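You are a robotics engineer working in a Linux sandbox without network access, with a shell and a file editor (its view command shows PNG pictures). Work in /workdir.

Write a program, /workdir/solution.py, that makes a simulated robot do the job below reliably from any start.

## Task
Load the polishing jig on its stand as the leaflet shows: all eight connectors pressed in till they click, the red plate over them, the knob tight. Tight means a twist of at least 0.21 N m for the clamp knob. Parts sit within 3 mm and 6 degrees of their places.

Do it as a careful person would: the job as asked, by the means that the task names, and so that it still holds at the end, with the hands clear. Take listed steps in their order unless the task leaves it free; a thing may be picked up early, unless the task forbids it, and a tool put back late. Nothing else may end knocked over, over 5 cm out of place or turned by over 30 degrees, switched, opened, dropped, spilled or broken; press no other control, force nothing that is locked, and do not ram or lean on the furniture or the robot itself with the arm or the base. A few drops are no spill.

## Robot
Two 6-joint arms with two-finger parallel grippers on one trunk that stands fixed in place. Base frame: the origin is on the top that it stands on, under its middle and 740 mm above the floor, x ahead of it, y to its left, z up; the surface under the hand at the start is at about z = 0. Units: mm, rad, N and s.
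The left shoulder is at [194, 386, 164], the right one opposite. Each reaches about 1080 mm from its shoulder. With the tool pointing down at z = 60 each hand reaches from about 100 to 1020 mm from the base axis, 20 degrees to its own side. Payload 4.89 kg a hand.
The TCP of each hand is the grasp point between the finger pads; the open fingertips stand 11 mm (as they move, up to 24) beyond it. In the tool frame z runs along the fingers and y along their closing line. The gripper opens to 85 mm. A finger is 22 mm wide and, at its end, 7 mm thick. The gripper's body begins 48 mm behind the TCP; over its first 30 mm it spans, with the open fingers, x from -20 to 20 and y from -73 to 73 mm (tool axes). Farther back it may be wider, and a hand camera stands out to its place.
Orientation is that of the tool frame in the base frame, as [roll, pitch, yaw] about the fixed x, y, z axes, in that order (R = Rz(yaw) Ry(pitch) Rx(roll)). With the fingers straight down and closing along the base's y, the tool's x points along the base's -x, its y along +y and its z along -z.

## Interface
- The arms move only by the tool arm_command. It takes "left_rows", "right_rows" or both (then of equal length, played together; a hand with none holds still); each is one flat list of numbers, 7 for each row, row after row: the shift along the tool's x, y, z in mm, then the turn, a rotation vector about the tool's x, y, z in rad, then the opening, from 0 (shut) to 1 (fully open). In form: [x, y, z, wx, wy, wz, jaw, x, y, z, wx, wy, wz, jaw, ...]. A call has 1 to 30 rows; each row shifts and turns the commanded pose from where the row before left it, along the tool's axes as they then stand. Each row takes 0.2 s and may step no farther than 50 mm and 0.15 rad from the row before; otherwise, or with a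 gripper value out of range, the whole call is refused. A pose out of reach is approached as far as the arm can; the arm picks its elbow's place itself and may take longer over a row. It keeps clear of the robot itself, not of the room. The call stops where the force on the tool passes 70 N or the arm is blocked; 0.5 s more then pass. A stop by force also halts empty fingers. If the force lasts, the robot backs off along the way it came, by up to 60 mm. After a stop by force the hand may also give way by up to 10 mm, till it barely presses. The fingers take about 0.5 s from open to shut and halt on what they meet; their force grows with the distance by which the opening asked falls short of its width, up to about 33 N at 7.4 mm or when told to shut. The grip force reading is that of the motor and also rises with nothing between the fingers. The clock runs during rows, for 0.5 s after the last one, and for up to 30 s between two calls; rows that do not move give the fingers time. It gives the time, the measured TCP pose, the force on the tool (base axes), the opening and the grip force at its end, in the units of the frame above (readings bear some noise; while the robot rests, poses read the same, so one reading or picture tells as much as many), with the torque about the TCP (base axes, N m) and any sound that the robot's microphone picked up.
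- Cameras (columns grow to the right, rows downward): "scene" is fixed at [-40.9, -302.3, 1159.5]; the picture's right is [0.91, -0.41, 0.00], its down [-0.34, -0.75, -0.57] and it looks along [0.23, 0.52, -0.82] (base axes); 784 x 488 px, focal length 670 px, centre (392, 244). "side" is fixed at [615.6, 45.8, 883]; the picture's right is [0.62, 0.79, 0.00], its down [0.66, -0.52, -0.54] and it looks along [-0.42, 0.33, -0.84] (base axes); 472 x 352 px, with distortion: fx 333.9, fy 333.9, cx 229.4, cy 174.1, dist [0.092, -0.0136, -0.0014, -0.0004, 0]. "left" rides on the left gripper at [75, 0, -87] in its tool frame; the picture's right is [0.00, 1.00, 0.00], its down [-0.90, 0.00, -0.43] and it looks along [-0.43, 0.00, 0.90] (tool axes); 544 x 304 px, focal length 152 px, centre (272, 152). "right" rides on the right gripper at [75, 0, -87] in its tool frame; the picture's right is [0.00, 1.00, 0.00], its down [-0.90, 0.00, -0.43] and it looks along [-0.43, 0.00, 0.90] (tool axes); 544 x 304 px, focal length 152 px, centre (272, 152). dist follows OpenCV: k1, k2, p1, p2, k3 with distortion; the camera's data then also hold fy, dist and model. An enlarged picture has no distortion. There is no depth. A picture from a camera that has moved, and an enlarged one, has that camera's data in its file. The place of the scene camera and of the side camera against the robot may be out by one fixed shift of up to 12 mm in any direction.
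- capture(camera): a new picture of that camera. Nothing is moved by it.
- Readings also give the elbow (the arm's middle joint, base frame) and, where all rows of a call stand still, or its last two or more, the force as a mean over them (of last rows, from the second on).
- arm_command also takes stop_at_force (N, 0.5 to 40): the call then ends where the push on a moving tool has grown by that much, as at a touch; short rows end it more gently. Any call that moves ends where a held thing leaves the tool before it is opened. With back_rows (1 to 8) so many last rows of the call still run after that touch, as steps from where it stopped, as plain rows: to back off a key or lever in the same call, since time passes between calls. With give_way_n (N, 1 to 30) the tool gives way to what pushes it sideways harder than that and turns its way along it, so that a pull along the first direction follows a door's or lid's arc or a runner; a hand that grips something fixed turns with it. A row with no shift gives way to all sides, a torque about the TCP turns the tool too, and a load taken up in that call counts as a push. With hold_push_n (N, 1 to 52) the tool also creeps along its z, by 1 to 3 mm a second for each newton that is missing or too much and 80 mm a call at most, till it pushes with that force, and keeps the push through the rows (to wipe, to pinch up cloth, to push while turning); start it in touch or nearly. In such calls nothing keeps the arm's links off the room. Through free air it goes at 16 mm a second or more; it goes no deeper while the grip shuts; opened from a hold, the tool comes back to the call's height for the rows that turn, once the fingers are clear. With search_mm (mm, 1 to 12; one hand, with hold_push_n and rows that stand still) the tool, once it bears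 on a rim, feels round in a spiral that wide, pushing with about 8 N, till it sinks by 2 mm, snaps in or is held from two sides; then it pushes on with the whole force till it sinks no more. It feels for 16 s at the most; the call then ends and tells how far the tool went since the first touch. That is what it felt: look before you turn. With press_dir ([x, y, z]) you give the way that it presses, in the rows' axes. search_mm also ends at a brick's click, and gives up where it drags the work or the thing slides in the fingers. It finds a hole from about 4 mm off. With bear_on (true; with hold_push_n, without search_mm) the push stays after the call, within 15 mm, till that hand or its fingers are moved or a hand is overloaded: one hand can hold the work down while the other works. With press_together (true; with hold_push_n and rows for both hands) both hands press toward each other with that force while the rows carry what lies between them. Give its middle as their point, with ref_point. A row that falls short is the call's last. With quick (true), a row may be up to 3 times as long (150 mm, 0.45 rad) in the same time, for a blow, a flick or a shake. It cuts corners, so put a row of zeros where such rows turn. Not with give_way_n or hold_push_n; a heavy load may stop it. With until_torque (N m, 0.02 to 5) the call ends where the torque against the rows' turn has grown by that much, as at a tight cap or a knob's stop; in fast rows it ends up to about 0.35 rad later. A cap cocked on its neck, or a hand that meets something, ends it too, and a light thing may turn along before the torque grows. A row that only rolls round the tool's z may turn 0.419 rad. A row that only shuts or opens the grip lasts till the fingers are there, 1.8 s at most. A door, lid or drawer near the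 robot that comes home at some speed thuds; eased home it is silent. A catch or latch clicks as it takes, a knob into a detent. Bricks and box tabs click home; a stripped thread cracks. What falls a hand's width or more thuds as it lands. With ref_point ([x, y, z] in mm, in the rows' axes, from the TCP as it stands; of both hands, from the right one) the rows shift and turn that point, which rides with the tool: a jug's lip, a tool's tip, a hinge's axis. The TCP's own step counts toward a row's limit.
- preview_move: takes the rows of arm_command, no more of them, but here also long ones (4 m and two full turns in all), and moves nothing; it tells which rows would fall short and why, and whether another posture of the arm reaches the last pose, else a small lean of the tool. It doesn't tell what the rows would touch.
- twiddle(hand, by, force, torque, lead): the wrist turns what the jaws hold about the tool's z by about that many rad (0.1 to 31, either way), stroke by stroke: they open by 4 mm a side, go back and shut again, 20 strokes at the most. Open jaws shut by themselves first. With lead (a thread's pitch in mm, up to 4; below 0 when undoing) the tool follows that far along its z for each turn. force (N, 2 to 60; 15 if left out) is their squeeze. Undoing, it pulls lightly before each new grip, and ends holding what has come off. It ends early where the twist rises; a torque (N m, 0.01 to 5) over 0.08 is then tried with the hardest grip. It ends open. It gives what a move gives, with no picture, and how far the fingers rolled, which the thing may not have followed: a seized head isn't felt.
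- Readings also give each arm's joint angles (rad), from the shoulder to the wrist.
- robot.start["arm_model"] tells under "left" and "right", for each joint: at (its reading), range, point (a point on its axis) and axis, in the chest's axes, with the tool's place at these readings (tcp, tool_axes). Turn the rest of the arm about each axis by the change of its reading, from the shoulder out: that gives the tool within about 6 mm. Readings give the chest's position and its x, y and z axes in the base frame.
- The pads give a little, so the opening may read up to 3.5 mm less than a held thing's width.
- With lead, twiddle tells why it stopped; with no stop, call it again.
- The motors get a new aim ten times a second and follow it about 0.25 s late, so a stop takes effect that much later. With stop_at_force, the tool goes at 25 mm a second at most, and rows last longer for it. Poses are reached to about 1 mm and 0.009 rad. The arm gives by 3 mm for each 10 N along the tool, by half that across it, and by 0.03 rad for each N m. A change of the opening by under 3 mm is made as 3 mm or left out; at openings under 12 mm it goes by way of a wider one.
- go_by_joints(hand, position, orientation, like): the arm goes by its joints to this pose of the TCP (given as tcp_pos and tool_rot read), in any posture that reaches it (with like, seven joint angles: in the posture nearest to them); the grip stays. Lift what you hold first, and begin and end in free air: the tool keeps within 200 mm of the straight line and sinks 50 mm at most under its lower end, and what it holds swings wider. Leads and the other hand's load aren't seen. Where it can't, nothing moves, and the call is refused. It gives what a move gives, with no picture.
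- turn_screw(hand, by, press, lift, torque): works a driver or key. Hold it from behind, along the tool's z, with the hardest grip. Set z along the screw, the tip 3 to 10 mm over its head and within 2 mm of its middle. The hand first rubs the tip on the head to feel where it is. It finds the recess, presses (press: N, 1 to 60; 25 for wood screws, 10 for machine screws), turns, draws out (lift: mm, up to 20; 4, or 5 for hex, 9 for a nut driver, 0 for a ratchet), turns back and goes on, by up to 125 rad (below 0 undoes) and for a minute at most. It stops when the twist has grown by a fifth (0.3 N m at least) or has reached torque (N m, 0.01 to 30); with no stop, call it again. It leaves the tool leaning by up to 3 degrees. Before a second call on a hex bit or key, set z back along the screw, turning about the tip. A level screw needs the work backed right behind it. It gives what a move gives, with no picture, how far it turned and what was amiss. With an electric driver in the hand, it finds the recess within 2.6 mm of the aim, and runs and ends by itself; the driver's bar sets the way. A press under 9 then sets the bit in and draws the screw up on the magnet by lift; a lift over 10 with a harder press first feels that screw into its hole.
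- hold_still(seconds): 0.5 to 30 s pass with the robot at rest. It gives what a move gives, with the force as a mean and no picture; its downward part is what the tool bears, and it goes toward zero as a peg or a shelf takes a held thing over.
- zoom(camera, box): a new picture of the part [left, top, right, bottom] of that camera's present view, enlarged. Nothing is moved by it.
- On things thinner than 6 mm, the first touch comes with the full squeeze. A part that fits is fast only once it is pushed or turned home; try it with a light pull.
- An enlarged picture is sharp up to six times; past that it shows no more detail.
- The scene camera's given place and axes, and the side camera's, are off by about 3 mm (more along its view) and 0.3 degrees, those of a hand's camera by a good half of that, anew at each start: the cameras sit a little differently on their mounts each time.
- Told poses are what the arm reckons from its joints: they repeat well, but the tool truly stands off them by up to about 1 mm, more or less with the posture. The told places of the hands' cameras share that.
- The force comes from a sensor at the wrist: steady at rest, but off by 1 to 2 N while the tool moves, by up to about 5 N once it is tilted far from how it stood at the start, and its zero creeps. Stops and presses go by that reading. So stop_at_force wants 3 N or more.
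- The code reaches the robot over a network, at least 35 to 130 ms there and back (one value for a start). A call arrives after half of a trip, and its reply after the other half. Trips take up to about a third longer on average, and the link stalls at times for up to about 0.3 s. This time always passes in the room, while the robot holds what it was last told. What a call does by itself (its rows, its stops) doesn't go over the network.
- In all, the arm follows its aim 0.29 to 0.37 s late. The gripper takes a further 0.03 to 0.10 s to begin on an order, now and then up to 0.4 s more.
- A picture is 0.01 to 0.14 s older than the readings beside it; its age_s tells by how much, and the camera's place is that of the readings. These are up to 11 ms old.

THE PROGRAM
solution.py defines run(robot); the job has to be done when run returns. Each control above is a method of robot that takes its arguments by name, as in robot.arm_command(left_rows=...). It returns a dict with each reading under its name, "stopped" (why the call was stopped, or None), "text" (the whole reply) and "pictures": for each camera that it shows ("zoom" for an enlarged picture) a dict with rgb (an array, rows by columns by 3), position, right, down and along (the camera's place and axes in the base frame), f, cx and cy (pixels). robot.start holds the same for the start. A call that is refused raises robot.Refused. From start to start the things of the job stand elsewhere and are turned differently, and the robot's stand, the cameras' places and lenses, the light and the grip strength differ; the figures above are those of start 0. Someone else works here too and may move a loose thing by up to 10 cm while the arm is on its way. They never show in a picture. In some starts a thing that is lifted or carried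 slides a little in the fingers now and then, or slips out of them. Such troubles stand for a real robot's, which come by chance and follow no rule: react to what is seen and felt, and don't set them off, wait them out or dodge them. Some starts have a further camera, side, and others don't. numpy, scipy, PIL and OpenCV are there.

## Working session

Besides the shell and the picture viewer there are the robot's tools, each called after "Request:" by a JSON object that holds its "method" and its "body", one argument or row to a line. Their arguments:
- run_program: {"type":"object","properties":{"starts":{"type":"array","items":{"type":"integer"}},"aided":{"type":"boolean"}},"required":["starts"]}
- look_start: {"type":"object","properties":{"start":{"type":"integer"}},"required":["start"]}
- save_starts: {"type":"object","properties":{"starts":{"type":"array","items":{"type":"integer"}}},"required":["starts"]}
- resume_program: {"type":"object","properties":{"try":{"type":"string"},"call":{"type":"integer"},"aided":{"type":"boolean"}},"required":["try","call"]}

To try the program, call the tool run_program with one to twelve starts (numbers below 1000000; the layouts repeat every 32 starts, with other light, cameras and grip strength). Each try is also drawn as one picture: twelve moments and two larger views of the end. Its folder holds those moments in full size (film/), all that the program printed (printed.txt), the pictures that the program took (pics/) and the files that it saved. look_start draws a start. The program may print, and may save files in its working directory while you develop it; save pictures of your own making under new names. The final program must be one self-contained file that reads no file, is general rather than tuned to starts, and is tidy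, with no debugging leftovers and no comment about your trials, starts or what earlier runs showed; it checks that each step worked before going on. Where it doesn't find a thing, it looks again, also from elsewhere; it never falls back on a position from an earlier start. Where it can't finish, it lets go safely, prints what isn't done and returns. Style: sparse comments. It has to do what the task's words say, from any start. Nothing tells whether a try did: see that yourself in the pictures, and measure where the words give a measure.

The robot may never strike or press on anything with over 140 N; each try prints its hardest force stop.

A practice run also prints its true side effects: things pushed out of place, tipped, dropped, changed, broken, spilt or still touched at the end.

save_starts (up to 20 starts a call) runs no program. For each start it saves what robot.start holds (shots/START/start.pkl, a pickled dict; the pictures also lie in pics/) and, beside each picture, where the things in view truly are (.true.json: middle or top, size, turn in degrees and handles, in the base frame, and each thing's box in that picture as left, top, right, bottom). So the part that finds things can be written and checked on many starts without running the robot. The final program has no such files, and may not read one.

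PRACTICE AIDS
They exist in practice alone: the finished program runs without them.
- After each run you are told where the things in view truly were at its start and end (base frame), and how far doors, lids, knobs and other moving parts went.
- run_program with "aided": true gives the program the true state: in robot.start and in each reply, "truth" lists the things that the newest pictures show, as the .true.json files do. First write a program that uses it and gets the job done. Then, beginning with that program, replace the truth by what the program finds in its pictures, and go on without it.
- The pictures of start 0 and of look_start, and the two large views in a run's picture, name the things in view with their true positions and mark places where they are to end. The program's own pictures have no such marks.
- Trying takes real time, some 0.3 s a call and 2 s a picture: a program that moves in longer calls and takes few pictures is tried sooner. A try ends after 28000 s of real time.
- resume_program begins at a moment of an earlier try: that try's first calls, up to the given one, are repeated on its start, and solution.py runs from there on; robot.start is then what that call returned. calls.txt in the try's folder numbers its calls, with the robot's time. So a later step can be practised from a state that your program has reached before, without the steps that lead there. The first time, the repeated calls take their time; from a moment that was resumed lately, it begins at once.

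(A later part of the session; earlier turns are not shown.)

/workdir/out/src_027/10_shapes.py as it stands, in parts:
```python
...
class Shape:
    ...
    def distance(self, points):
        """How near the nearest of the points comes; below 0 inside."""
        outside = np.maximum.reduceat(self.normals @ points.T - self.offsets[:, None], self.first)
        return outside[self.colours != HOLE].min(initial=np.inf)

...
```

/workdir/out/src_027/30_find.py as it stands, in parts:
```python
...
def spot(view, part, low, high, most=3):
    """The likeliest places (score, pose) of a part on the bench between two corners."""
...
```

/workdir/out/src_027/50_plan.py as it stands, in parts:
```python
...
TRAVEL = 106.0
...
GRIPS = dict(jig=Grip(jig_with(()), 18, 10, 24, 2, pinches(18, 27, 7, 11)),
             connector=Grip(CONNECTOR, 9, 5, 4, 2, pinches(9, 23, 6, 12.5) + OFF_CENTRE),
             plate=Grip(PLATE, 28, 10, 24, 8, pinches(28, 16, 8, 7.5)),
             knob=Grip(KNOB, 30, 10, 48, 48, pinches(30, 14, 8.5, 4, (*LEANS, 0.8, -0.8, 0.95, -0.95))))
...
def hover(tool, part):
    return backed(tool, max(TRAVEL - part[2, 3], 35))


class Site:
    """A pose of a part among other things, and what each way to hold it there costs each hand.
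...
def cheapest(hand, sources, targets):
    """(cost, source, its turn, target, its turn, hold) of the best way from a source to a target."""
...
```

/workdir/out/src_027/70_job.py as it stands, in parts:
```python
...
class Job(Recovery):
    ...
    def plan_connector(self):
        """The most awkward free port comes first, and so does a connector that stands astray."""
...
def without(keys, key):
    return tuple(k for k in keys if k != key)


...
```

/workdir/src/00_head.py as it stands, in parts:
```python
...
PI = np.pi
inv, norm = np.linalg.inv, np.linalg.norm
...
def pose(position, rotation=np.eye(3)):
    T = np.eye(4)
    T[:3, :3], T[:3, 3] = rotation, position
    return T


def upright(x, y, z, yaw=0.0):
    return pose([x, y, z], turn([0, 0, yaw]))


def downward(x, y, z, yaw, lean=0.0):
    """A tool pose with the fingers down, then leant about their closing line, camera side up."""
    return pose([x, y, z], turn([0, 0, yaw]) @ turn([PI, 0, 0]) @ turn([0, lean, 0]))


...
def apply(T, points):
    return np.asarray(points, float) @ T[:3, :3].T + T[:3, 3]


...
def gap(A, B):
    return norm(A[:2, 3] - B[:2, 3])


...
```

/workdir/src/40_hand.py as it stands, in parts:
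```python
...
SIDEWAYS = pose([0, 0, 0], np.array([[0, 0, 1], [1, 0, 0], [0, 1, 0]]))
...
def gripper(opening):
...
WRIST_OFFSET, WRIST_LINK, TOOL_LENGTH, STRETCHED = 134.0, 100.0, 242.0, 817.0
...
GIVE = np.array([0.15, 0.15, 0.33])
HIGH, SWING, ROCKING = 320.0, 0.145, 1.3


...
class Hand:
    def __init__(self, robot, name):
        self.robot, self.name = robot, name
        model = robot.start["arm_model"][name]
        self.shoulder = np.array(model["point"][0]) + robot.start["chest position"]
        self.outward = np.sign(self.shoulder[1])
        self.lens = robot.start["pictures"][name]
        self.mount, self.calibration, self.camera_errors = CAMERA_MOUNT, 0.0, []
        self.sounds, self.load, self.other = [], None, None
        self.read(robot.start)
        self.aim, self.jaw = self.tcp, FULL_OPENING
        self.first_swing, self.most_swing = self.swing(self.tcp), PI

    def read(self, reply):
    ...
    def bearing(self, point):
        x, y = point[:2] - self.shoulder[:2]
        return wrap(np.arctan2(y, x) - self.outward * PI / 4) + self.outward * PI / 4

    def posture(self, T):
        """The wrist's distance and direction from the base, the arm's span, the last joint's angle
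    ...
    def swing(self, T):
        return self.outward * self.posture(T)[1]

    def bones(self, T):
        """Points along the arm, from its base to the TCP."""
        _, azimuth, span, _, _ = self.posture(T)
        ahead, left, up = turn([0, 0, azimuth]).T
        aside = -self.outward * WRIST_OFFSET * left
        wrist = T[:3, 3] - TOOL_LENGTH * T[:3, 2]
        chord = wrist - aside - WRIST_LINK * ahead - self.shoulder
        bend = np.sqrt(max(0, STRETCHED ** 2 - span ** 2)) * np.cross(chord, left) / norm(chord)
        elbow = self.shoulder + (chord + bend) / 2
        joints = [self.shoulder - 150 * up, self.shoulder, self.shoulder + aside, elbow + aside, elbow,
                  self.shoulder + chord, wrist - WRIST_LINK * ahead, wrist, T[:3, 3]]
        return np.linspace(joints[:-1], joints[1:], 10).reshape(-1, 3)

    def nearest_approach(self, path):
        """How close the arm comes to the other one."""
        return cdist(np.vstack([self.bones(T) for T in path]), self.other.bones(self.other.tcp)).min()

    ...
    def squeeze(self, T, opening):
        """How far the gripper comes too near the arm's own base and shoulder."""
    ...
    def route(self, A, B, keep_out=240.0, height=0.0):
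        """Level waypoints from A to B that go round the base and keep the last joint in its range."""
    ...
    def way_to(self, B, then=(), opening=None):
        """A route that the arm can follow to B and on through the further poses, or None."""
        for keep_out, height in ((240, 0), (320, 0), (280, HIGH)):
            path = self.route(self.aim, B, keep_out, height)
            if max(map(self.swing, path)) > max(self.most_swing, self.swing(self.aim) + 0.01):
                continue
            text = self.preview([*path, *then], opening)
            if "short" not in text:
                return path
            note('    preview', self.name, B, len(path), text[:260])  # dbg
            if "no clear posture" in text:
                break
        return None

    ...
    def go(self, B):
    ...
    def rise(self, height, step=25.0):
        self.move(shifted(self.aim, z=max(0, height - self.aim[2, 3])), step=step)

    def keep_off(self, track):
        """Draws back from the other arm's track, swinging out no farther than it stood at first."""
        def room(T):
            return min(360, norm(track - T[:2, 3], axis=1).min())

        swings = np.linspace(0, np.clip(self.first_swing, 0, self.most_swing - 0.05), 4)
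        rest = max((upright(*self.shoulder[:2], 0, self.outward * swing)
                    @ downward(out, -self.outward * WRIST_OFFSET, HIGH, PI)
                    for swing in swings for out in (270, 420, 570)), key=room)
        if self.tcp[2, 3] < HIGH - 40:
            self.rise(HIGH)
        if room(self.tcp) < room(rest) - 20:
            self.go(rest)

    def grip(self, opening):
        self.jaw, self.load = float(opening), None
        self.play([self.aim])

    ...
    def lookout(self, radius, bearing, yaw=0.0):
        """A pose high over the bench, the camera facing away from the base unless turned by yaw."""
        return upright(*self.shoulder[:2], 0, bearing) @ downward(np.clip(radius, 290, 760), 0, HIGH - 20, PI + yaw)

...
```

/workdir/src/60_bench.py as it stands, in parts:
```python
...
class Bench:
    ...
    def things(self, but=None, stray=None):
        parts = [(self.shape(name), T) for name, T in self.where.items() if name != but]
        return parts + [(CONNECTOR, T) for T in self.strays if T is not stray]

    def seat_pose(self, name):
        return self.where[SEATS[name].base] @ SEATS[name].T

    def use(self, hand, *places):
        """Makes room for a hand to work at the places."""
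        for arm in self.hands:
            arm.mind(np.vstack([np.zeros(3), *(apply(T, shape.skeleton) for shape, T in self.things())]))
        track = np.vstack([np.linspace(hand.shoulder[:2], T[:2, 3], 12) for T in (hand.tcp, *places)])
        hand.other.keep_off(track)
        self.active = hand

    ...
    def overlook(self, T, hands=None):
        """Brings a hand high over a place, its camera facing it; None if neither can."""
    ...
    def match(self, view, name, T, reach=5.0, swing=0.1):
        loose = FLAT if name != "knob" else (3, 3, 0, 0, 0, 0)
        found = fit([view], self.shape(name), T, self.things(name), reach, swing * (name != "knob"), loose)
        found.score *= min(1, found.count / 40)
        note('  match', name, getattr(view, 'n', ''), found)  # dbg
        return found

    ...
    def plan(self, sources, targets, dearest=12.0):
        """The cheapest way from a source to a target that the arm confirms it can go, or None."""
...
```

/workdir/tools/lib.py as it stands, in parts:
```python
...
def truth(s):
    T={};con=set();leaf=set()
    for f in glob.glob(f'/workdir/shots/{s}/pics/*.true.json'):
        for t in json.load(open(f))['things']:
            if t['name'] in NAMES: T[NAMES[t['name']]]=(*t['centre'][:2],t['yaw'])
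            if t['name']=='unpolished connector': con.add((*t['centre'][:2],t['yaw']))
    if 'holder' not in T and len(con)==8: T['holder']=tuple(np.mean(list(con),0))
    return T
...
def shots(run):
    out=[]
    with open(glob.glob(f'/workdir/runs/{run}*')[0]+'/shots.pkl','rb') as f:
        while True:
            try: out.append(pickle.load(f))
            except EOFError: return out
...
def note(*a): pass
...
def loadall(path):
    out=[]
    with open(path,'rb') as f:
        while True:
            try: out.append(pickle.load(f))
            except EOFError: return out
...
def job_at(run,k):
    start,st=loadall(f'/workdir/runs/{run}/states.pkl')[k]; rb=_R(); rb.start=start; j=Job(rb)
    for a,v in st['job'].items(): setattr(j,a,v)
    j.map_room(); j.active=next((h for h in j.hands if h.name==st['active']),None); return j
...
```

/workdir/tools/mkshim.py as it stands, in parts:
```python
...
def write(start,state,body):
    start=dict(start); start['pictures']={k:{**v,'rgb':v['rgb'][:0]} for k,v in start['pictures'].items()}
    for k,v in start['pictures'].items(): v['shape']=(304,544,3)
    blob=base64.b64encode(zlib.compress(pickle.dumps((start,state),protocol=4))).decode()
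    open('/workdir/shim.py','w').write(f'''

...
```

```bash
cd /workdir && grep -n "^! 219[0-9]\|^\. 219[0-9]" runs/018_start3/log.txt | cut -c1-220 | head -5; python3 - <<'E'
p='/workdir/src/40_hand.py'
s=open(p).read()
s=s.replace('''                  self.shoulder + chord, wrist - WRIST_LINK * ahead, wrist, T[:3, 3]]
''','''                  self.shoulder + chord, wrist - WRIST_LINK * ahead, wrist, *apply(T, HAND_BONES)]
''')
s=s.replace('''        """Points along the arm, from its base to the TCP."""''','''        """Points along the middle of the arm, from its base to the fingers."""''')
s=s.replace("HIGH, SWING, ROCKING = 320.0, 0.145, 1.3\n","HAND_BONES = [[0, 0, -130], [50, 0, -100], [0, 30, -60], [0, 0, 0], [0, -30, -60]]\nHIGH, SWING, ROCKING, ARM_GAP = 320.0, 0.145, 1.3, 155.0\n")
s=s.replace('''        for keep_out, height in ((240, 0), (320, 0), (280, HIGH)):
            path = self.route(self.aim, B, keep_out, height)
            if max(map(self.swing, path)) > max(self.most_swing, self.swing(self.aim) + 0.01):
                continue
''','''        most_swing = max(self.most_swing, self.swing(self.aim) + 0.01)
        least_gap = min(ARM_GAP, self.nearest_approach([self.aim]) - 10)
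        for keep_out, height in ((240, 0), (320, 0), (280, HIGH)):
            path = self.route(self.aim, B, keep_out, height)
            if self.nearest_approach([*path, *then]) < least_gap: note('    apart', self.name, B, self.other.tcp, self.nearest_approach([*path, *then]))  # dbg
            if max(map(self.swing, path)) > most_swing or self.nearest_approach([*path, *then]) < least_gap:
                continue
''')
old=s[s.index("    def keep_off(self, track):"):s.index("        swings = np.linspace(0, np.clip(self.first_swing")]
new='''    def keep_off(self, places):
        """Draws back from the other arm's way to the places, swinging out no farther than it stood at first."""
        spots = [T[:3, 3] for T in (self.other.tcp, *places)]
        track = np.vstack([np.linspace(self.other.shoulder[:2], spot[:2], 12) for spot in spots])
        bones = np.vstack([self.other.bones(downward(*spot[:2], max(TRAVEL, spot[2]), 0)) for spot in spots])

        def room(T):
            return min(360, norm(track - T[:2, 3], axis=1).min(), 1.6 * cdist(self.bones(T), bones).min())

'''
s=s.replace(old,new)
open(p,'w').write(s)
p='/workdir/src/60_bench.py'
s=open(p).read()
s=s.replace('''        track = np.vstack([np.linspace(hand.shoulder[:2], T[:2, 3], 12) for T in (hand.tcp, *places)])
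        hand.other.keep_off(track)
''','''        hand.other.keep_off(places)
''')
open(p,'w').write(s)
E
grep -n "def keep_off" -A24 src/40_hand.py; grep -n "def use" -A8 src/60_bench.py; grep -n "TRAVEL" src/*.py
cat > tools/t_apart2.py <<'E'
from lib import *
import re
j=job_at('026_start44',0); L,R=j.hands; H=dict(l=L,r=R)
res=[]
for d in sorted(glob.glob('/workdir/runs/022_*'))+sorted(glob.glob('/workdir/runs/026_*'))+sorted(glob.glob('/workdir/runs/02[01]_*')):
    if not os.path.exists(d+'/log.txt'): continue
    S=[(c['t'],c['hand'][0],c['tcp']) for c in loadall(d+'/shots.pkl')]
    sh={(t,h):T for t,h,T in S}; cur={}; hits=[]; low=1e9
    for l in open(d+'/log.txt'):
        m=re.match(r'[.!] ([\d.]+) ([lr]) \[([^\]]*)\]',l)
        if not m: continue
        p=np.array(m[3].split(),float); t=float(m[1]); h=H[m[2]]
        T=sh.get((t,m[2]),h.lookout(400,h.bearing(p))); T=pose(p,T[:3,:3])
        A=cur.get(m[2]); cur[m[2]]=T; h.tcp=T
        if len(cur)<2 or A is None or (gap(A,T)<20 and (t,m[2]) not in sh): continue
        g=h.nearest_approach(h.route(A,T))
        if g<ARM_GAP+10 and gap(A,T)>20: hits.append(f"{t} {m[2]} {g:.0f} {A[:3,3].round()}->{p.round()} o {h.other.tcp[:2,3].round()}")
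        if p[2]<250 and A[2,3]<250: low=min(low,g)
    print(os.path.basename(d),'work',round(low),'; '.join(hits[:3]))
E
python3 tools/t_apart2.py
```

```text
1430:. 2190.8 l [197.0 782.0 319.5] f [-3.70 0.70 0.60] tq [0.05 -0.23 0.37] w 14.5 
1431:. 2196.8 r [136.5 336.7 300.4] f [0.40 -0.20 1.50] tq [0.04 0.07 0.03] w 85.3 
289:    def keep_off(self, places):
290-        """Draws back from the other arm's way to the places, swinging out no farther than it stood at first."""
291-        spots = [T[:3, 3] for T in (self.other.tcp, *places)]
292-        track = np.vstack([np.linspace(self.other.shoulder[:2], spot[:2], 12) for spot in spots])
293-        bones = np.vstack([self.other.bones(downward(*spot[:2], max(TRAVEL, spot[2]), 0)) for spot in spots])
294-
295-        def room(T):
296-            return min(360, norm(track - T[:2, 3], axis=1).min(), 1.6 * cdist(self.bones(T), bones).min())
297-
298-        swings = np.linspace(0, np.clip(self.first_swing, 0, self.most_swing - 0.05), 4)
299-        rest = max((upright(*self.shoulder[:2], 0, self.outward * swing)
300-                    @ downward(out, -self.outward * WRIST_OFFSET, HIGH, PI)
301-                    for swing in swings for out in (270, 420, 570)), key=room)
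302-        if self.tcp[2, 3] < HIGH - 40:
303-            self.rise(HIGH)
304-        if room(self.tcp) < room(rest) - 20:
305-            self.go(rest)
306-
307-    def grip(self, opening):
308-        self.jaw, self.load = float(opening), None
309-        self.play([self.aim])
310-
311-    def lower(self, goal):
312-        """Lowers the tool gently as far as goal, or till it just touches."""
313-        if not (self.play([shifted(goal, z=10)], step=5, stop_at_force=5)
57:    def use(self, hand, *places):
58-        """Makes room for a hand to work at the places."""
59-        for arm in self.hands:
60-            arm.mind(np.vstack([np.zeros(3), *(apply(T, shape.skeleton) for shape, T in self.things())]))
61-        hand.other.keep_off(places)
62-        self.active = hand
63-
64-    def note_bare(self, view):
65-        layer, covered = flatten(view, view.maps["mat"], BENCH, 0)
src/40_hand.py:293:        bones = np.vstack([self.other.bones(downward(*spot[:2], max(TRAVEL, spot[2]), 0)) for spot in spots])
src/50_plan.py:5:TRAVEL = 106.0
src/50_plan.py:87:    return backed(tool, max(TRAVEL - part[2, 3], 35))
022_start32 work 393 
022_start33 work 227 
022_start34 work 253 
022_start35 work 233 
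022_start36 work 181 562.9 r 137 [ 205. -150.  150.]->[ 65. 150. 300.] o [480. 286.]; 572.7 r 137 [ 65. 150. 300.]->[ 194. -194.  139.] o [480. 286.]
022_start37 work 240 706.4 l 135 [346. 370. 300.]->[  62. -152.  300.] o [ 481. -286.]; 713.4 l 135 [  62. -152.  300.]->[349. 395. 299.] o [ 481. -286.]
022_start38 work 230 
022_start39 work 181 
022_start40 work 305 
022_start41 work 188 
022_start42 work 236 
022_start43 work 263 
026_start44 work 136 28.1 l 156 [299. 420. 151.]->[168. 637. 150.] o [385.  54.]; 50.7 l 164 [168. 637. 200.]->[189. 679. 299.] o [385.  54.]; 61.9 l 162 [ 99. 707. 300.]->[299. 420. 150.] o [385.  54.]
026_start45 work 296 
026_start46 work 210 
026_start47 work 286 
026_start48 work 226 
026_start49 work 134 499.5 l 122 [ 86. 101. 300.]->[ 203. -191.  139.] o [ 630. -287.]; 504.6 l 164 [ 203. -191.  140.]->[102. 145. 140.] o [ 630. -287.]; 523.4 l 137 [103. 146. 140.]->[ 202. -192.  139.] o [ 630. -287.]
026_start50 work 280 23.6 r 133 [328. -45. 300.]->[328. 290. 300.] o [630. 285.]; 32.2 r 131 [328. 290. 300.]->[ 631. -286.  319.] o [630. 285.]
026_start51 work 245 
026_start52 work 188 
026_start53 work 379 
020_start0 work 390 853.7 l 156 [237. 191. 299.]->[ 500. -200.  298.] o [ 330. -286.]; 858.4 l 162 [ 500. -199.  299.]->[577.  30. 300.] o [ 330. -286.]; 867.2 l 135 [577.  29. 300.]->[ 383. -269.  300.] o [ 630. -286.]
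020_start1 work 226 
020_start10 work 273 
020_start13 work 285 
020_start15 work 294 
020_start18 work 261 20.8 r 133 [327. -30. 299.]->[325. 292. 299.] o [630. 286.]; 29.4 r 131 [325. 292. 299.]->[ 631. -286.  320.] o [630. 286.]
020_start25 work 288 395.5 l 122 [ 313. -215.  300.]->[ 414. -252.  300.] o [ 630. -285.]; 405.0 l 121 [ 414. -252.  300.]->[342. 213. 300.] o [ 630. -285.]; 467.2 r 155 [ 349. -400.  300.]->[331. 290. 300.] o [635. 535.]
020_start5 work 293 
020_start7 work 267 
020_start8 work 298 
021_start1 work 226 
021_start13 work 285 
021_start18 work 261 20.8 r 132 [327. -30. 299.]->[325. 292. 298.] o [629. 286.]; 29.3 r 129 [325. 292. 299.]->[ 630. -287.  319.] o [629. 286.]
021_start19 work 220 
021_start21 work 359 
021_start23 work 238 
021_start24 work 161 26.6 l 161 [249. 569. 150.]->[ 54. 738. 151.] o [386.  49.]; 45.5 l 161 [ 54. 736. 151.]->[249. 569. 149.] o [386.  49.]
021_start25 work 287 
021_start27 work 198 
021_start5 work 294 
021_start8 work 298 
```

```bash
cd /workdir && python3 - <<'E'
p='/workdir/src/40_hand.py'
s=open(p).read()
old=s[s.index("        rest = max((upright(*self.shoulder[:2], 0, self.outward * swing)"):s.index("    def grip(self, opening):")]
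new='''        rests = [upright(*self.shoulder[:2], 0, self.outward * swing)
                 @ downward(out, -self.outward * WRIST_OFFSET, HIGH, PI) for swing in swings for out in (270, 420, 570)]
        if self.tcp[2, 3] < HIGH - 40:
            self.rise(HIGH)
        for rest in sorted(rests, key=room, reverse=True):
            if room(rest) > room(self.tcp) + 20 and self.way_to(rest):
                self.go(rest)

'''
s=s.replace(old,new)
open(p,'w').write(s)
E
cat tools/t_plan.py | head -40; ls shots | wc -l; ls shots | tr '\n' ' '; grep -h "^FOUND stand" runs/02[26]*/log.txt | sort | uniq | head -30
```

```text
import sys; sys.path.insert(0,'/workdir/tools')
from lib import *
st=pickle.load(open('/workdir/out/stands.pkl','rb'))
class R: pass
Hand.can_work=lambda h,t,p,o:h.squeeze(t,o)<3 and h.posture(t)[0]>176+.4*max(0,71-t[2,3]) and h.posture(t)[2]>135; Hand.keep_off=lambda *a:None
for s in map(int,sys.argv[1:]) if sys.argv[1:] else range(32):
    r=R(); r.start=pickle.load(open(f'/workdir/shots/{s}/start.pkl','rb')); T=truth(s); t=time.time()
    j=Job(r); j.room[:]=200
    j.where['stand']=upright(*((250,470) if norm(np.array(st[s][:2])-[250,470])<25 else st[s][:2]),0,3*PI/4 if s in(4,14,17) else PI/2)
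    for k,v in T.items(): j.where[k]=upright(*v[:2],0,np.radians(v[2]))
    out=[]
    def show(p): 
        if p is None: return 'NONE'
        c=cheapest(p.hand,[p.source],[p.target]); return f"{p.hand.name[0]}{'' if p.target.key is None else p.target.key}:{angles_of(p.source.grip.holds[c[-1]])[1]:+.2f}{'*' if c[-1]>12 else ''}/{c[0]:.2f}"
    def carry(name,seat,base):
        g=GRIPS[name]; B=j.where[base]@seat
        p=j.plan([Site(j,g,j.where[name],j.things(name))],[Site(j,g,B,j.things(name))]); j.where[name]=B; out.append(name[0].upper()+show(p))
    carry('jig',pose([0,0,22]),'stand')
    j.ports=EIGHT if os.environ.get('NC') else ()
    for _ in range(8-len(j.ports)):
        grip,holder,jig=GRIPS['connector'],j.where['holder'],j.where['jig']
        sources=[Site(j,grip,holder@pose([*SOCKETS[k],SOCKET_FLOOR]),[*j.things('holder'),(holder_with(without(j.sockets,k)),holder)],k) for k in j.sockets]
        targets=[Site(j,grip,jig@pose([*PORTS[k],PORT_FLOOR]),j.things(),k) for k in EIGHT if k not in j.ports]
        targets.sort(key=lambda x:-x.least())
        p=next((p for x in targets if (p:=j.plan(sources,[x]))),None); out.append(show(p))
        if p is None: break
        j.sockets=without(j.sockets,p.source.key); j.ports=tuple(sorted({*j.ports,p.target.key}))
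    carry('plate',pose([0,0,33]),'jig'); carry('knob',pose([0,0,63.5]),'jig')
    print(s,*out,round(time.time()-t),flush=True)
32
0 1 10 11 12 13 14 15 16 17 18 19 2 20 21 22 23 24 25 26 27 28 29 3 30 31 4 5 6 7 8 9 FOUND stand [196.1 -197.6 0.6 y135.1 t0.0]
FOUND stand [198.5 -196.9 0.3 y135.2 t0.0]
FOUND stand [199.1 -198.0 0.5 y135.2 t0.0]
FOUND stand [249.1 570.9 0.3 y89.9 t0.0]
FOUND stand [250.0 469.2 0.4 y90.3 t0.0]
FOUND stand [250.1 470.5 0.4 y90.0 t0.0]
FOUND stand [250.1 470.6 0.6 y89.8 t0.0]
FOUND stand [250.3 569.6 0.5 y90.0 t0.0]
FOUND stand [250.4 470.0 0.2 y90.0 t0.0]
FOUND stand [250.5 471.2 0.6 y90.2 t0.0]
FOUND stand [250.9 470.5 0.3 y90.1 t0.0]
FOUND stand [299.3 420.4 0.2 y89.8 t0.0]
FOUND stand [299.4 419.0 0.2 y90.2 t0.0]
FOUND stand [299.6 419.9 0.7 y90.0 t0.0]
FOUND stand [300.0 319.6 0.2 y89.7 t0.0]
FOUND stand [300.0 421.0 0.2 y90.0 t0.0]
FOUND stand [300.1 418.8 0.3 y90.0 t0.0]
FOUND stand [300.6 -78.8 0.5 y90.1 t0.0]
FOUND stand [300.6 320.1 0.2 y90.0 t0.0]
FOUND stand [300.8 -79.3 0.4 y90.1 t0.0]
FOUND stand [301.3 369.6 0.3 y89.9 t0.0]
FOUND stand [301.3 419.2 0.1 y90.0 t0.0]
```

```bash
cd /workdir && python3 - <<'E'
p='/workdir/src/40_hand.py'
s=open(p).read()
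s=s.replace('''self.way_to(rest):
                self.go(rest)
''','''self.way_to(rest):
                self.go(rest)
                break
''')
open(p,'w').write(s)
E
cat > tools/t_guard.py <<'E'
import sys; sys.path.insert(0,'/workdir/tools')
import lib
from lib import *
st=pickle.load(open('/workdir/out/stands.pkl','rb'))
class R: pass
BL=[]; G=[]; RESTS=[]
lib.note=lambda *a: BL.append(f"{a[1][0]}{a[2][:2,3].round()}/{a[4]:.0f}") if a[0].strip()=='apart' else None
def play(h,path,step=40,**o):
    G.append(h.nearest_approach(path)); h.tcp=h.aim=path[-1]; return True
Hand.play=play; Hand.calibrate=lambda h:setattr(h,'calibration',1)
def preview(h,path,opening=None):
    t=path[-1]
    return '' if h.squeeze(t,opening or 30)<3 and h.posture(t)[0]>172+.4*max(0,71-t[2,3]) and h.posture(t)[2]>135 else 'short'
Hand.preview=preview
for s in map(int,sys.argv[1:]):
    r=R(); r.start=pickle.load(open(f'/workdir/shots/{s}/start.pkl','rb')); T=truth(s); t=time.time()
    j=Job(r); j.room[:]=200; BL.clear(); G.clear()
    for h in j.hands: h.rise(HIGH)
    c=[(198,-198),(300,-80),(300,320),(300,370),(300,420),(250,470),(250,570)]
    xy=min(c,key=lambda p:norm(np.array(p)-st[s][:2]))
    out=[]
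    def over(P):
        h=j.overlook(P); out.append('-' if h is None else h.name[0])
    S=upright(*xy,0,3*PI/4 if xy[0]==198 else PI/2); over(S); j.where['stand']=S
    P={k:upright(*v[:2],0,np.radians(v[2])) for k,v in T.items()}
    def do(p):
        if p is None: out.append('NONE'); return
        c=cheapest(p.hand,[p.source],[p.target]); out.append(f"{p.hand.name[0]}{c[0]:.2f}")
        a,b=p.source.T,p.target.T@p.spin
        for B in (b,a,b): p.hand.go(hover(B@p.grasp,B))
    def carry(name):
        if name in P: over(P[name]); j.where[name]=P[name]
        else: out.append('?'); return
        g=GRIPS[name]; B=j.seat_pose(name)
        do(j.plan([Site(j,g,j.where[name],j.things(name))],[Site(j,g,B,j.things(name))])); j.where[name]=B
    try:
        carry('jig'); j.where['jig']=j.seat_pose('jig')
        over(P['holder']); j.where['holder']=P['holder']
        for _ in range(8):
            p=j.plan_connector(); do(p)
            if p is None: break
            j.sockets=without(j.sockets,p.source.key); j.ports=tuple(sorted({*j.ports,p.target.key}))
        carry('plate'); carry('knob')
    except Exception as e: out.append(repr(e))
    print(s,xy,*out,'gap',round(min(G)),'blocked',len(BL),*BL[:2],flush=True)
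E
nproc; seq 0 31 | OMP_NUM_THREADS=1 timeout 560 xargs -P $(nproc) -n 2 python3 tools/t_guard.py 2>&1 | sort -n
```

```text
2
0 (300, 320) l l l0.00 l l0.18 l0.07 l0.13 l0.14 l0.28 l0.25 l0.30 l0.41 l l0.00 l l0.00 gap 350 blocked 0
1 (300, -80) r r r0.14 r r0.10 r0.10 r0.03 r0.14 r0.13 r0.04 r0.20 r0.31 r r0.00 r r0.02 gap 227 blocked 0
2 (250, 470) l l l0.23 l l0.42 l0.37 l0.38 l0.33 l0.18 l0.17 l0.17 l0.16 l l0.15 l l0.15 gap 188 blocked 0
3 (250, 470) l l l0.23 l l0.42 l0.38 l0.38 l0.33 l0.19 l0.17 l0.16 l0.16 l l0.15 l l0.17 gap 313 blocked 0
4 (198, -198) r r r0.02 r r0.20 r0.22 r0.26 r0.33 r0.44 r0.46 r0.56 NONE l l0.60 l r0.00 gap 230 blocked 24 l[ 159. -197.]/134 l[ 159. -197.]/134
5 (250, 470) l l l0.21 l l0.42 l0.37 l0.38 l0.33 l0.19 l0.18 l0.17 l0.16 l l0.15 l l0.15 gap 330 blocked 0
6 (250, 570) l l l0.02 l l0.24 l0.32 l0.27 l0.11 l0.12 l0.03 l0.13 l0.14 l l0.00 l l0.14 gap 287 blocked 0
7 (300, 420) l l l0.04 l l0.22 l0.21 l0.20 l0.13 l0.13 l0.14 l0.25 l0.29 l l0.01 l l0.82 gap 244 blocked 0
8 (300, 420) l l l0.03 l l0.22 l0.20 l0.20 l0.14 l0.13 l0.13 l0.23 l0.29 l l0.01 l l0.01 gap 295 blocked 0
9 (250, 470) l l l0.22 l l0.46 l0.39 l0.37 l0.20 l0.22 l0.29 l0.67 NONE l l0.14 l l0.14 gap 257 blocked 18 r[222. 430.]/133 r[222. 430.]/133
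10 (250, 470) l l l0.23 l l0.42 l0.37 l0.39 l0.39 l0.18 l0.17 l0.17 l0.16 l l0.14 l l0.25 gap 250 blocked 0
11 (250, 570) l l l0.02 l l0.27 l0.34 l0.35 l0.33 l0.40 l0.45 l0.49 l0.62 l l0.01 l l0.00 gap 287 blocked 0
12 (300, 420) l l l0.07 l l0.29 l0.21 l0.27 l0.26 l0.34 l0.27 l0.47 l0.71 l l0.01 l l0.01 gap 285 blocked 0
13 (300, 420) l l l0.05 l l0.22 l0.21 l0.20 l0.14 l0.13 l0.09 l0.14 l0.14 l l0.01 l l0.01 gap 277 blocked 0
14 (198, -198) r r r0.04 r r0.16 r0.11 r0.04 r0.13 r0.13 r0.03 r0.13 r0.13 r r0.23 r r0.28 gap 197 blocked 0
15 (250, 470) l l l0.21 l l0.42 l0.37 l0.38 l0.33 l0.18 l0.17 l0.16 l0.16 l l0.14 l l0.16 gap 291 blocked 0
16 (300, 420) l l l0.16 l l0.23 l0.22 l0.21 l0.13 l0.12 l0.13 l0.24 l0.18 l l0.01 l l0.01 gap 271 blocked 0
17 (198, -198) r r r0.39 r r0.15 r0.10 r0.04 r0.13 r0.13 r0.03 r0.14 r0.13 l l0.60 r r0.00 gap 170 blocked 12 r[100. 191.]/146 r[100. 191.]/146
18 (300, -80) r r l0.02 r r0.10 r0.10 r0.03 r0.14 r0.13 r0.03 r0.14 r0.15 r r0.00 r r0.52 gap 185 blocked 3 r[328. 291.]/132 r[328. 291.]/132
19 (300, 420) l l l0.12 l l0.22 l0.20 l0.20 l0.14 l0.13 l0.15 l0.34 l0.35 l l0.01 l l0.01 gap 251 blocked 0
20 (300, 420) l l l0.02 l l0.29 l0.30 l0.29 l0.38 l0.42 l0.42 l0.65 l0.85 l l0.01 l l0.15 gap 253 blocked 0
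21 (300, 320) l l l0.14 l l0.19 l0.07 l0.13 l0.10 l0.15 l0.04 l0.14 l0.14 l l0.01 l l0.00 gap 371 blocked 0
22 (250, 470) l l l0.22 l l0.42 l0.37 l0.38 l0.33 l0.18 l0.17 l0.17 l0.16 l l0.15 l l0.15 gap 236 blocked 0
23 (250, 470) l l l0.23 l l0.42 l0.38 l0.39 l0.33 l0.17 l0.16 l0.16 l0.15 l l0.14 l l0.14 gap 260 blocked 0
24 (250, 570) l l l0.02 l l0.23 l0.34 l0.26 l0.10 l0.13 l0.04 l0.12 l0.13 l l0.01 l l0.00 gap 162 blocked 2 l[ 54. 738.]/141 l[250. 570.]/141
25 (300, 420) l l l0.02 l l0.22 l0.21 l0.20 l0.14 l0.13 l0.09 l0.15 l0.14 l l0.01 l l0.47 gap 282 blocked 0
26 (250, 470) l l l0.22 l l0.45 l0.39 l0.41 l0.36 l0.17 l0.16 l0.19 l0.20 l l0.15 l l0.23 gap 277 blocked 0
27 (250, 570) l l l0.03 l l0.27 l0.35 l0.26 l0.10 l0.14 l0.23 l0.34 l0.40 l l0.01 l l0.00 gap 179 blocked 0
28 (250, 570) l l l0.22 l l0.31 l0.40 l0.41 l0.41 l0.39 l0.54 l0.58 l0.90 l l0.01 l l0.01 gap 249 blocked 0
29 (300, 420) l l l0.02 l l0.22 l0.20 l0.20 l0.14 l0.13 l0.09 l0.15 l0.14 l l0.01 l l0.02 gap 319 blocked 0
30 (300, 420) l l l0.02 l l0.23 l0.22 l0.21 l0.13 l0.12 l0.12 l0.26 l0.18 l l0.01 l l0.01 gap 312 blocked 0
31 (250, 470) l l l0.22 l l0.43 l0.39 l0.42 l0.37 l0.18 l0.18 l0.29 l0.71 l l0.15 l l0.15 gap 238 blocked 0
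```

```bash
cd /workdir && sed 's/^for s in map/if os.environ.get("GAP"): lib.ARM_GAP=float(os.environ["GAP"])\nfor s in map/' -i tools/t_guard.py && GAP=0 python3 tools/t_guard.py 4 9 17; grep -h "^PLAN\|^FOUND" runs/022_start36/log.txt runs/022_start41/log.txt | cut -c1-120; grep -h "^PLAN" runs/026_start49/log.txt | cut -c1-120
```

```text
4 (198, -198) r r r0.02 r r0.20 r0.22 r0.26 r0.33 r0.44 r0.46 l9.60 r0.48 r r0.38 r r0.00 gap 122 blocked 0
9 (250, 470) l l l0.22 l l0.46 l0.39 r11.89 l0.37 l0.20 l0.24 l0.38 l0.79 l l0.14 l l0.14 gap 135 blocked 0
17 (198, -198) r r r0.39 r r0.15 r0.10 r0.04 r0.13 r0.13 r0.03 r0.14 r0.13 r r0.54 r r0.00 gap 146 blocked 0
FOUND stand [196.1 -197.6 0.6 y135.1 t0.0]
FOUND jig [82.3 -99.5 0.6 y55.2 t0.0]
PLAN right None 15 -> None 3 hold 0 lean 0.0 cost 0.01 0.01
FOUND holder [246.6 -375.0 0.9 y114.7 t0.0]
PLAN right 4 1 -> 6 3 hold 1 lean 0.1 cost 0.1 0.09
PLAN right 5 3 -> 2 3 hold 2 lean -0.1 cost 0.13 0.09
PLAN right 6 3 -> 7 1 hold 2 lean -0.1 cost 0.13 0.13
PLAN right 7 3 -> 0 1 hold 2 lean -0.1 cost 0.13 0.2
PLAN right 0 3 -> 1 3 hold 4 lean -0.2 cost 0.2 0.29
PLAN right 1 1 -> 4 3 hold 17 lean 0.34 cost 0.23 0.22
PLAN right 2 1 -> 5 3 hold 17 lean 0.34 cost 0.9 0.3
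PLAN right 3 1 -> 3 3 hold 11 lean 0.65 cost 0.37 0.5
FOUND plate [74.8 108.7 0.3 y-4.6 t0.0]
PLAN right None 18 -> None 12 hold 6 lean -0.3 cost 0.2 0.17
FOUND knob [294.0 -159.4 0.0 y0.0 t0.0]
PLAN right None 27 -> None 34 hold 0 lean 0.0 cost 0.0 0.0
FOUND stand [250.1 470.6 0.6 y89.8 t0.0]
FOUND jig [149.0 631.8 0.6 y31.3 t0.0]
PLAN left None 17 -> None 5 hold 3 lean 0.2 cost 0.1 0.12
FOUND holder [231.8 306.8 0.6 y92.2 t0.0]
PLAN left 3 3 -> 6 1 hold 6 lean -0.3 cost 0.24 0.22
PLAN left 5 1 -> 0 3 hold 13 lean 0.26 cost 0.17 0.22
PLAN left 6 1 -> 7 3 hold 17 lean 0.34 cost 0.21 1.24
PLAN left 7 3 -> 5 1 hold 4 lean -0.2 cost 0.18 0.18
PLAN left 4 2 -> 4 2 hold 2 lean -0.1 cost 0.08 0.11
PLAN left 0 2 -> 1 2 hold 2 lean -0.1 cost 0.08 0.1
PLAN left 1 2 -> 2 2 hold 4 lean -0.2 cost 0.15 0.23
PLAN left 2 0 -> 3 0 hold 11 lean 0.65 cost 0.35 0.45
FOUND plate [376.3 679.8 0.7 y-1.8 t0.0]
PLAN left None 16 -> None 7 hold 2 lean -0.1 cost 0.05 0.09
FOUND knob [364.2 479.4 0.0 y0.0 t0.0]
PLAN left None 29 -> None 14 hold 2 lean -0.1 cost 0.05 0.1
PLAN right None 22 -> None 22 hold 6 lean -0.3 cost 0.2 0.18
PLAN right 7 1 -> 2 3 hold 0 lean 0.0 cost 0.06 0.08
PLAN right 6 1 -> 6 1 hold 0 lean 0.0 cost 0.06 0.04
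PLAN right 0 0 -> 3 2 hold 0 lean 0.0 cost 0.01 0.03
PLAN right 1 0 -> 4 0 hold 0 lean 0.0 cost 0.01 0.12
PLAN right 4 0 -> 5 0 hold 0 lean 0.0 cost 0.01 0.12
PLAN right 2 0 -> 0 0 hold 0 lean 0.0 cost 0.01 0.02
PLAN right 5 0 -> 1 0 hold 0 lean 0.0 cost 0.01 0.12
PLAN right 3 0 -> 7 0 hold 1 lean 0.1 cost 0.06 0.07
PLAN left None 10 -> None 7 hold 9 lean 0.5 cost 0.25 0.34
PLAN right None 21 -> None 10 hold 0 lean 0.0 cost 0.0 0.0
```

```bash
cd /workdir && cat > tools/t_knock.py <<'E'
from lib import *
j=job_at('026_start44',0); L,R=j.hands
def P(pos,rpy): return pose(pos,Rotation.from_euler('xyz',rpy).as_matrix())
L.tcp=P([479.0,-153.0,299.7],[-3.14,-0.114,3.079]); R.tcp=P([463.4,-282.1,317.4],[-3.133,0.063,-2.978])
a,b=L.bones(L.tcp),R.bones(R.tcp); D=cdist(a,b); i,k=np.unravel_index(D.argmin(),D.shape)
print('knock',D.min(),a[i],b[k],i%12,k%12)
ga,gb=gripper(28),gripper(85)
print('gripper gap',ga.distance(apply(inv(L.tcp@SIDEWAYS)@R.tcp@SIDEWAYS,gb.skeleton)))
E
python3 tools/t_knock.py; python3 - <<'E'
import cv2,numpy as np,glob
fs=sorted(glob.glob('/workdir/runs/028_start54/pics/*.png'))[-4:]; print(fs)
ims=[cv2.resize(cv2.imread(f),(784,488)) for f in fs]
cv2.imwrite('/workdir/out/t.png',np.vstack([np.hstack(ims[:2]),np.hstack(ims[2:])]))
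E
```

```text
knock 77.286601661383 [ 483.95 -183.27  359.36] [ 454.72 -252.61  377.02] 11 10
gripper gap 3.402115774941109
['/workdir/runs/028_start54/pics/105_scene.png', '/workdir/runs/028_start54/pics/106_side.png', '/workdir/runs/028_start54/pics/107_left.png', '/workdir/runs/028_start54/pics/108_right.png']
```

View /workdir/out/t.png

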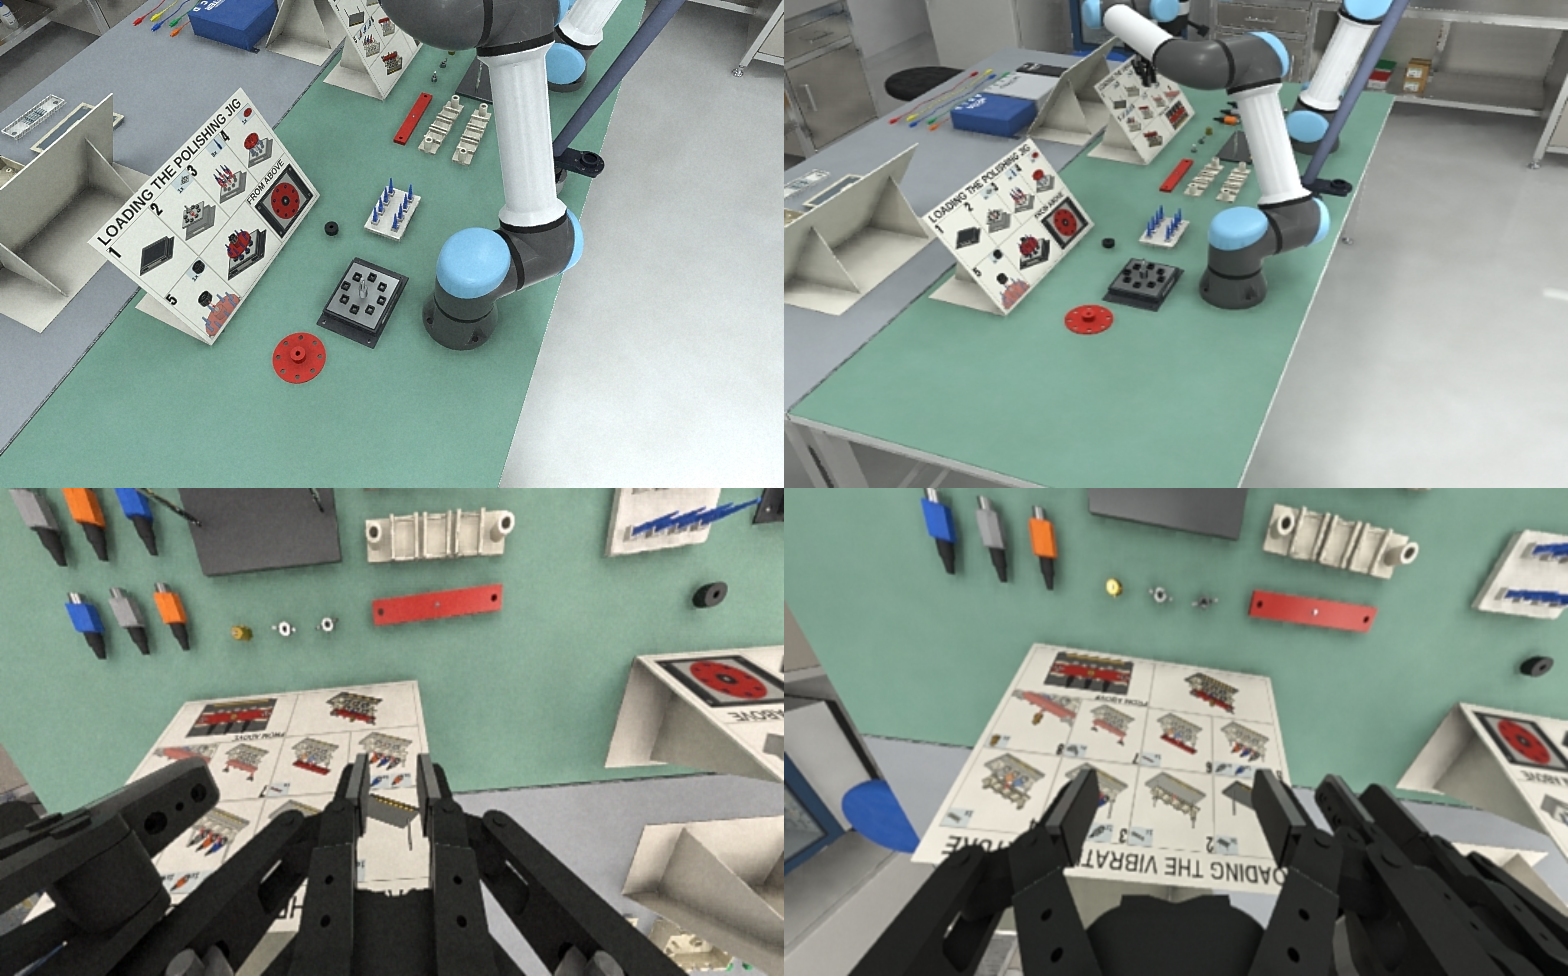

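```bash
cd /workdir && sed -i 's/ARM_GAP = 320.0, 0.145, 1.3, 155.0/ARM_GAP = 320.0, 0.145, 1.3, 140.0/' src/40_hand.py && cat >> tools/dbg.py <<'E'
_play = Hand.play
def _play2(self, path, step=40.0, **options):
    g = self.nearest_approach(path[::max(1, len(path) // 12)] + path[-1:])
    if g < 170: note('  NEAR', self.name, g, path[-1], self.other.tcp)
    return _play(self, path, step, **options)
Hand.play = _play2
E
./build.sh final && awk 'length>120' solution.py | wc -l && diff out/final_a.py solution.py; ./build.sh
```

```text
0
10a11
> from scipy.spatial.distance import cdist
714c715,716
< HIGH, SWING, ROCKING = 320.0, 0.145, 1.3
---
> HAND_BONES = [[0, 0, -130], [50, 0, -100], [0, 30, -60], [0, 0, 0], [0, -30, -60]]
> HIGH, SWING, ROCKING, ARM_GAP = 320.0, 0.145, 1.3, 140.0
740c742
<         self.sounds, self.load = [], None
---
>         self.sounds, self.load, self.other = [], None, None
776a779,795
>     def bones(self, T):
>         """Points along the middle of the arm, from its base to the fingers."""
>         _, azimuth, span, _, _ = self.posture(T)
>         ahead, left, up = turn([0, 0, azimuth]).T
>         aside = -self.outward * WRIST_OFFSET * left
>         wrist = T[:3, 3] - TOOL_LENGTH * T[:3, 2]
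>         chord = wrist - aside - WRIST_LINK * ahead - self.shoulder
>         bend = np.sqrt(max(0, STRETCHED ** 2 - span ** 2)) * np.cross(chord, left) / norm(chord)
>         elbow = self.shoulder + (chord + bend) / 2
>         joints = [self.shoulder - 150 * up, self.shoulder, self.shoulder + aside, elbow + aside, elbow,
>                   self.shoulder + chord, wrist - WRIST_LINK * ahead, wrist, *apply(T, HAND_BONES)]
>         return np.linspace(joints[:-1], joints[1:], 10).reshape(-1, 3)
> 
>     def nearest_approach(self, path):
>         """How close the arm comes to the other one."""
>         return cdist(np.vstack([self.bones(T) for T in path]), self.other.bones(self.other.tcp)).min()
> 
846a866,867
>         most_swing = max(self.most_swing, self.swing(self.aim) + 0.01)
>         least_gap = min(ARM_GAP, self.nearest_approach([self.aim]) - 10)
849c870
<             if max(map(self.swing, path)) > max(self.most_swing, self.swing(self.aim) + 0.01):
---
>             if max(map(self.swing, path)) > most_swing or self.nearest_approach([*path, *then]) < least_gap:
917,918c938,943
<     def keep_off(self, track):
<         """Draws back from the other arm's track, swinging out no farther than it stood at first."""
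---
>     def keep_off(self, places):
>         """Draws back from the other arm's way to the places, swinging out no farther than it stood at first."""
>         spots = [T[:3, 3] for T in (self.other.tcp, *places)]
>         track = np.vstack([np.linspace(self.other.shoulder[:2], spot[:2], 12) for spot in spots])
>         bones = np.vstack([self.other.bones(downward(*spot[:2], max(TRAVEL, spot[2]), 0)) for spot in spots])
> 
920c945
<             return min(360, norm(track - T[:2, 3], axis=1).min())
---
>             return min(360, norm(track - T[:2, 3], axis=1).min(), 1.6 * cdist(self.bones(T), bones).min())
923,925c948,949
<         rest = max((upright(*self.shoulder[:2], 0, self.outward * swing)
<                     @ downward(out, -self.outward * WRIST_OFFSET, HIGH, PI)
<                     for swing in swings for out in (270, 420, 570)), key=room)
---
>         rests = [upright(*self.shoulder[:2], 0, self.outward * swing)
>                  @ downward(out, -self.outward * WRIST_OFFSET, HIGH, PI) for swing in swings for out in (270, 420, 570)]
928,929c952,955
<         if room(self.tcp) < room(rest) - 20:
<             self.go(rest)
---
>         for rest in sorted(rests, key=room, reverse=True):
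>             if room(rest) > room(self.tcp) + 20 and self.way_to(rest):
>                 self.go(rest)
>                 break
1219a1246
>         self.hands[0].other, self.hands[1].other = reversed(self.hands)
1242,1243c1269
<         track = np.vstack([np.linspace(hand.shoulder[:2], T[:2, 3], 12) for T in (hand.tcp, *places)])
<         next(other for other in self.hands if other is not hand).keep_off(track)
---
>         hand.other.keep_off(places)
```

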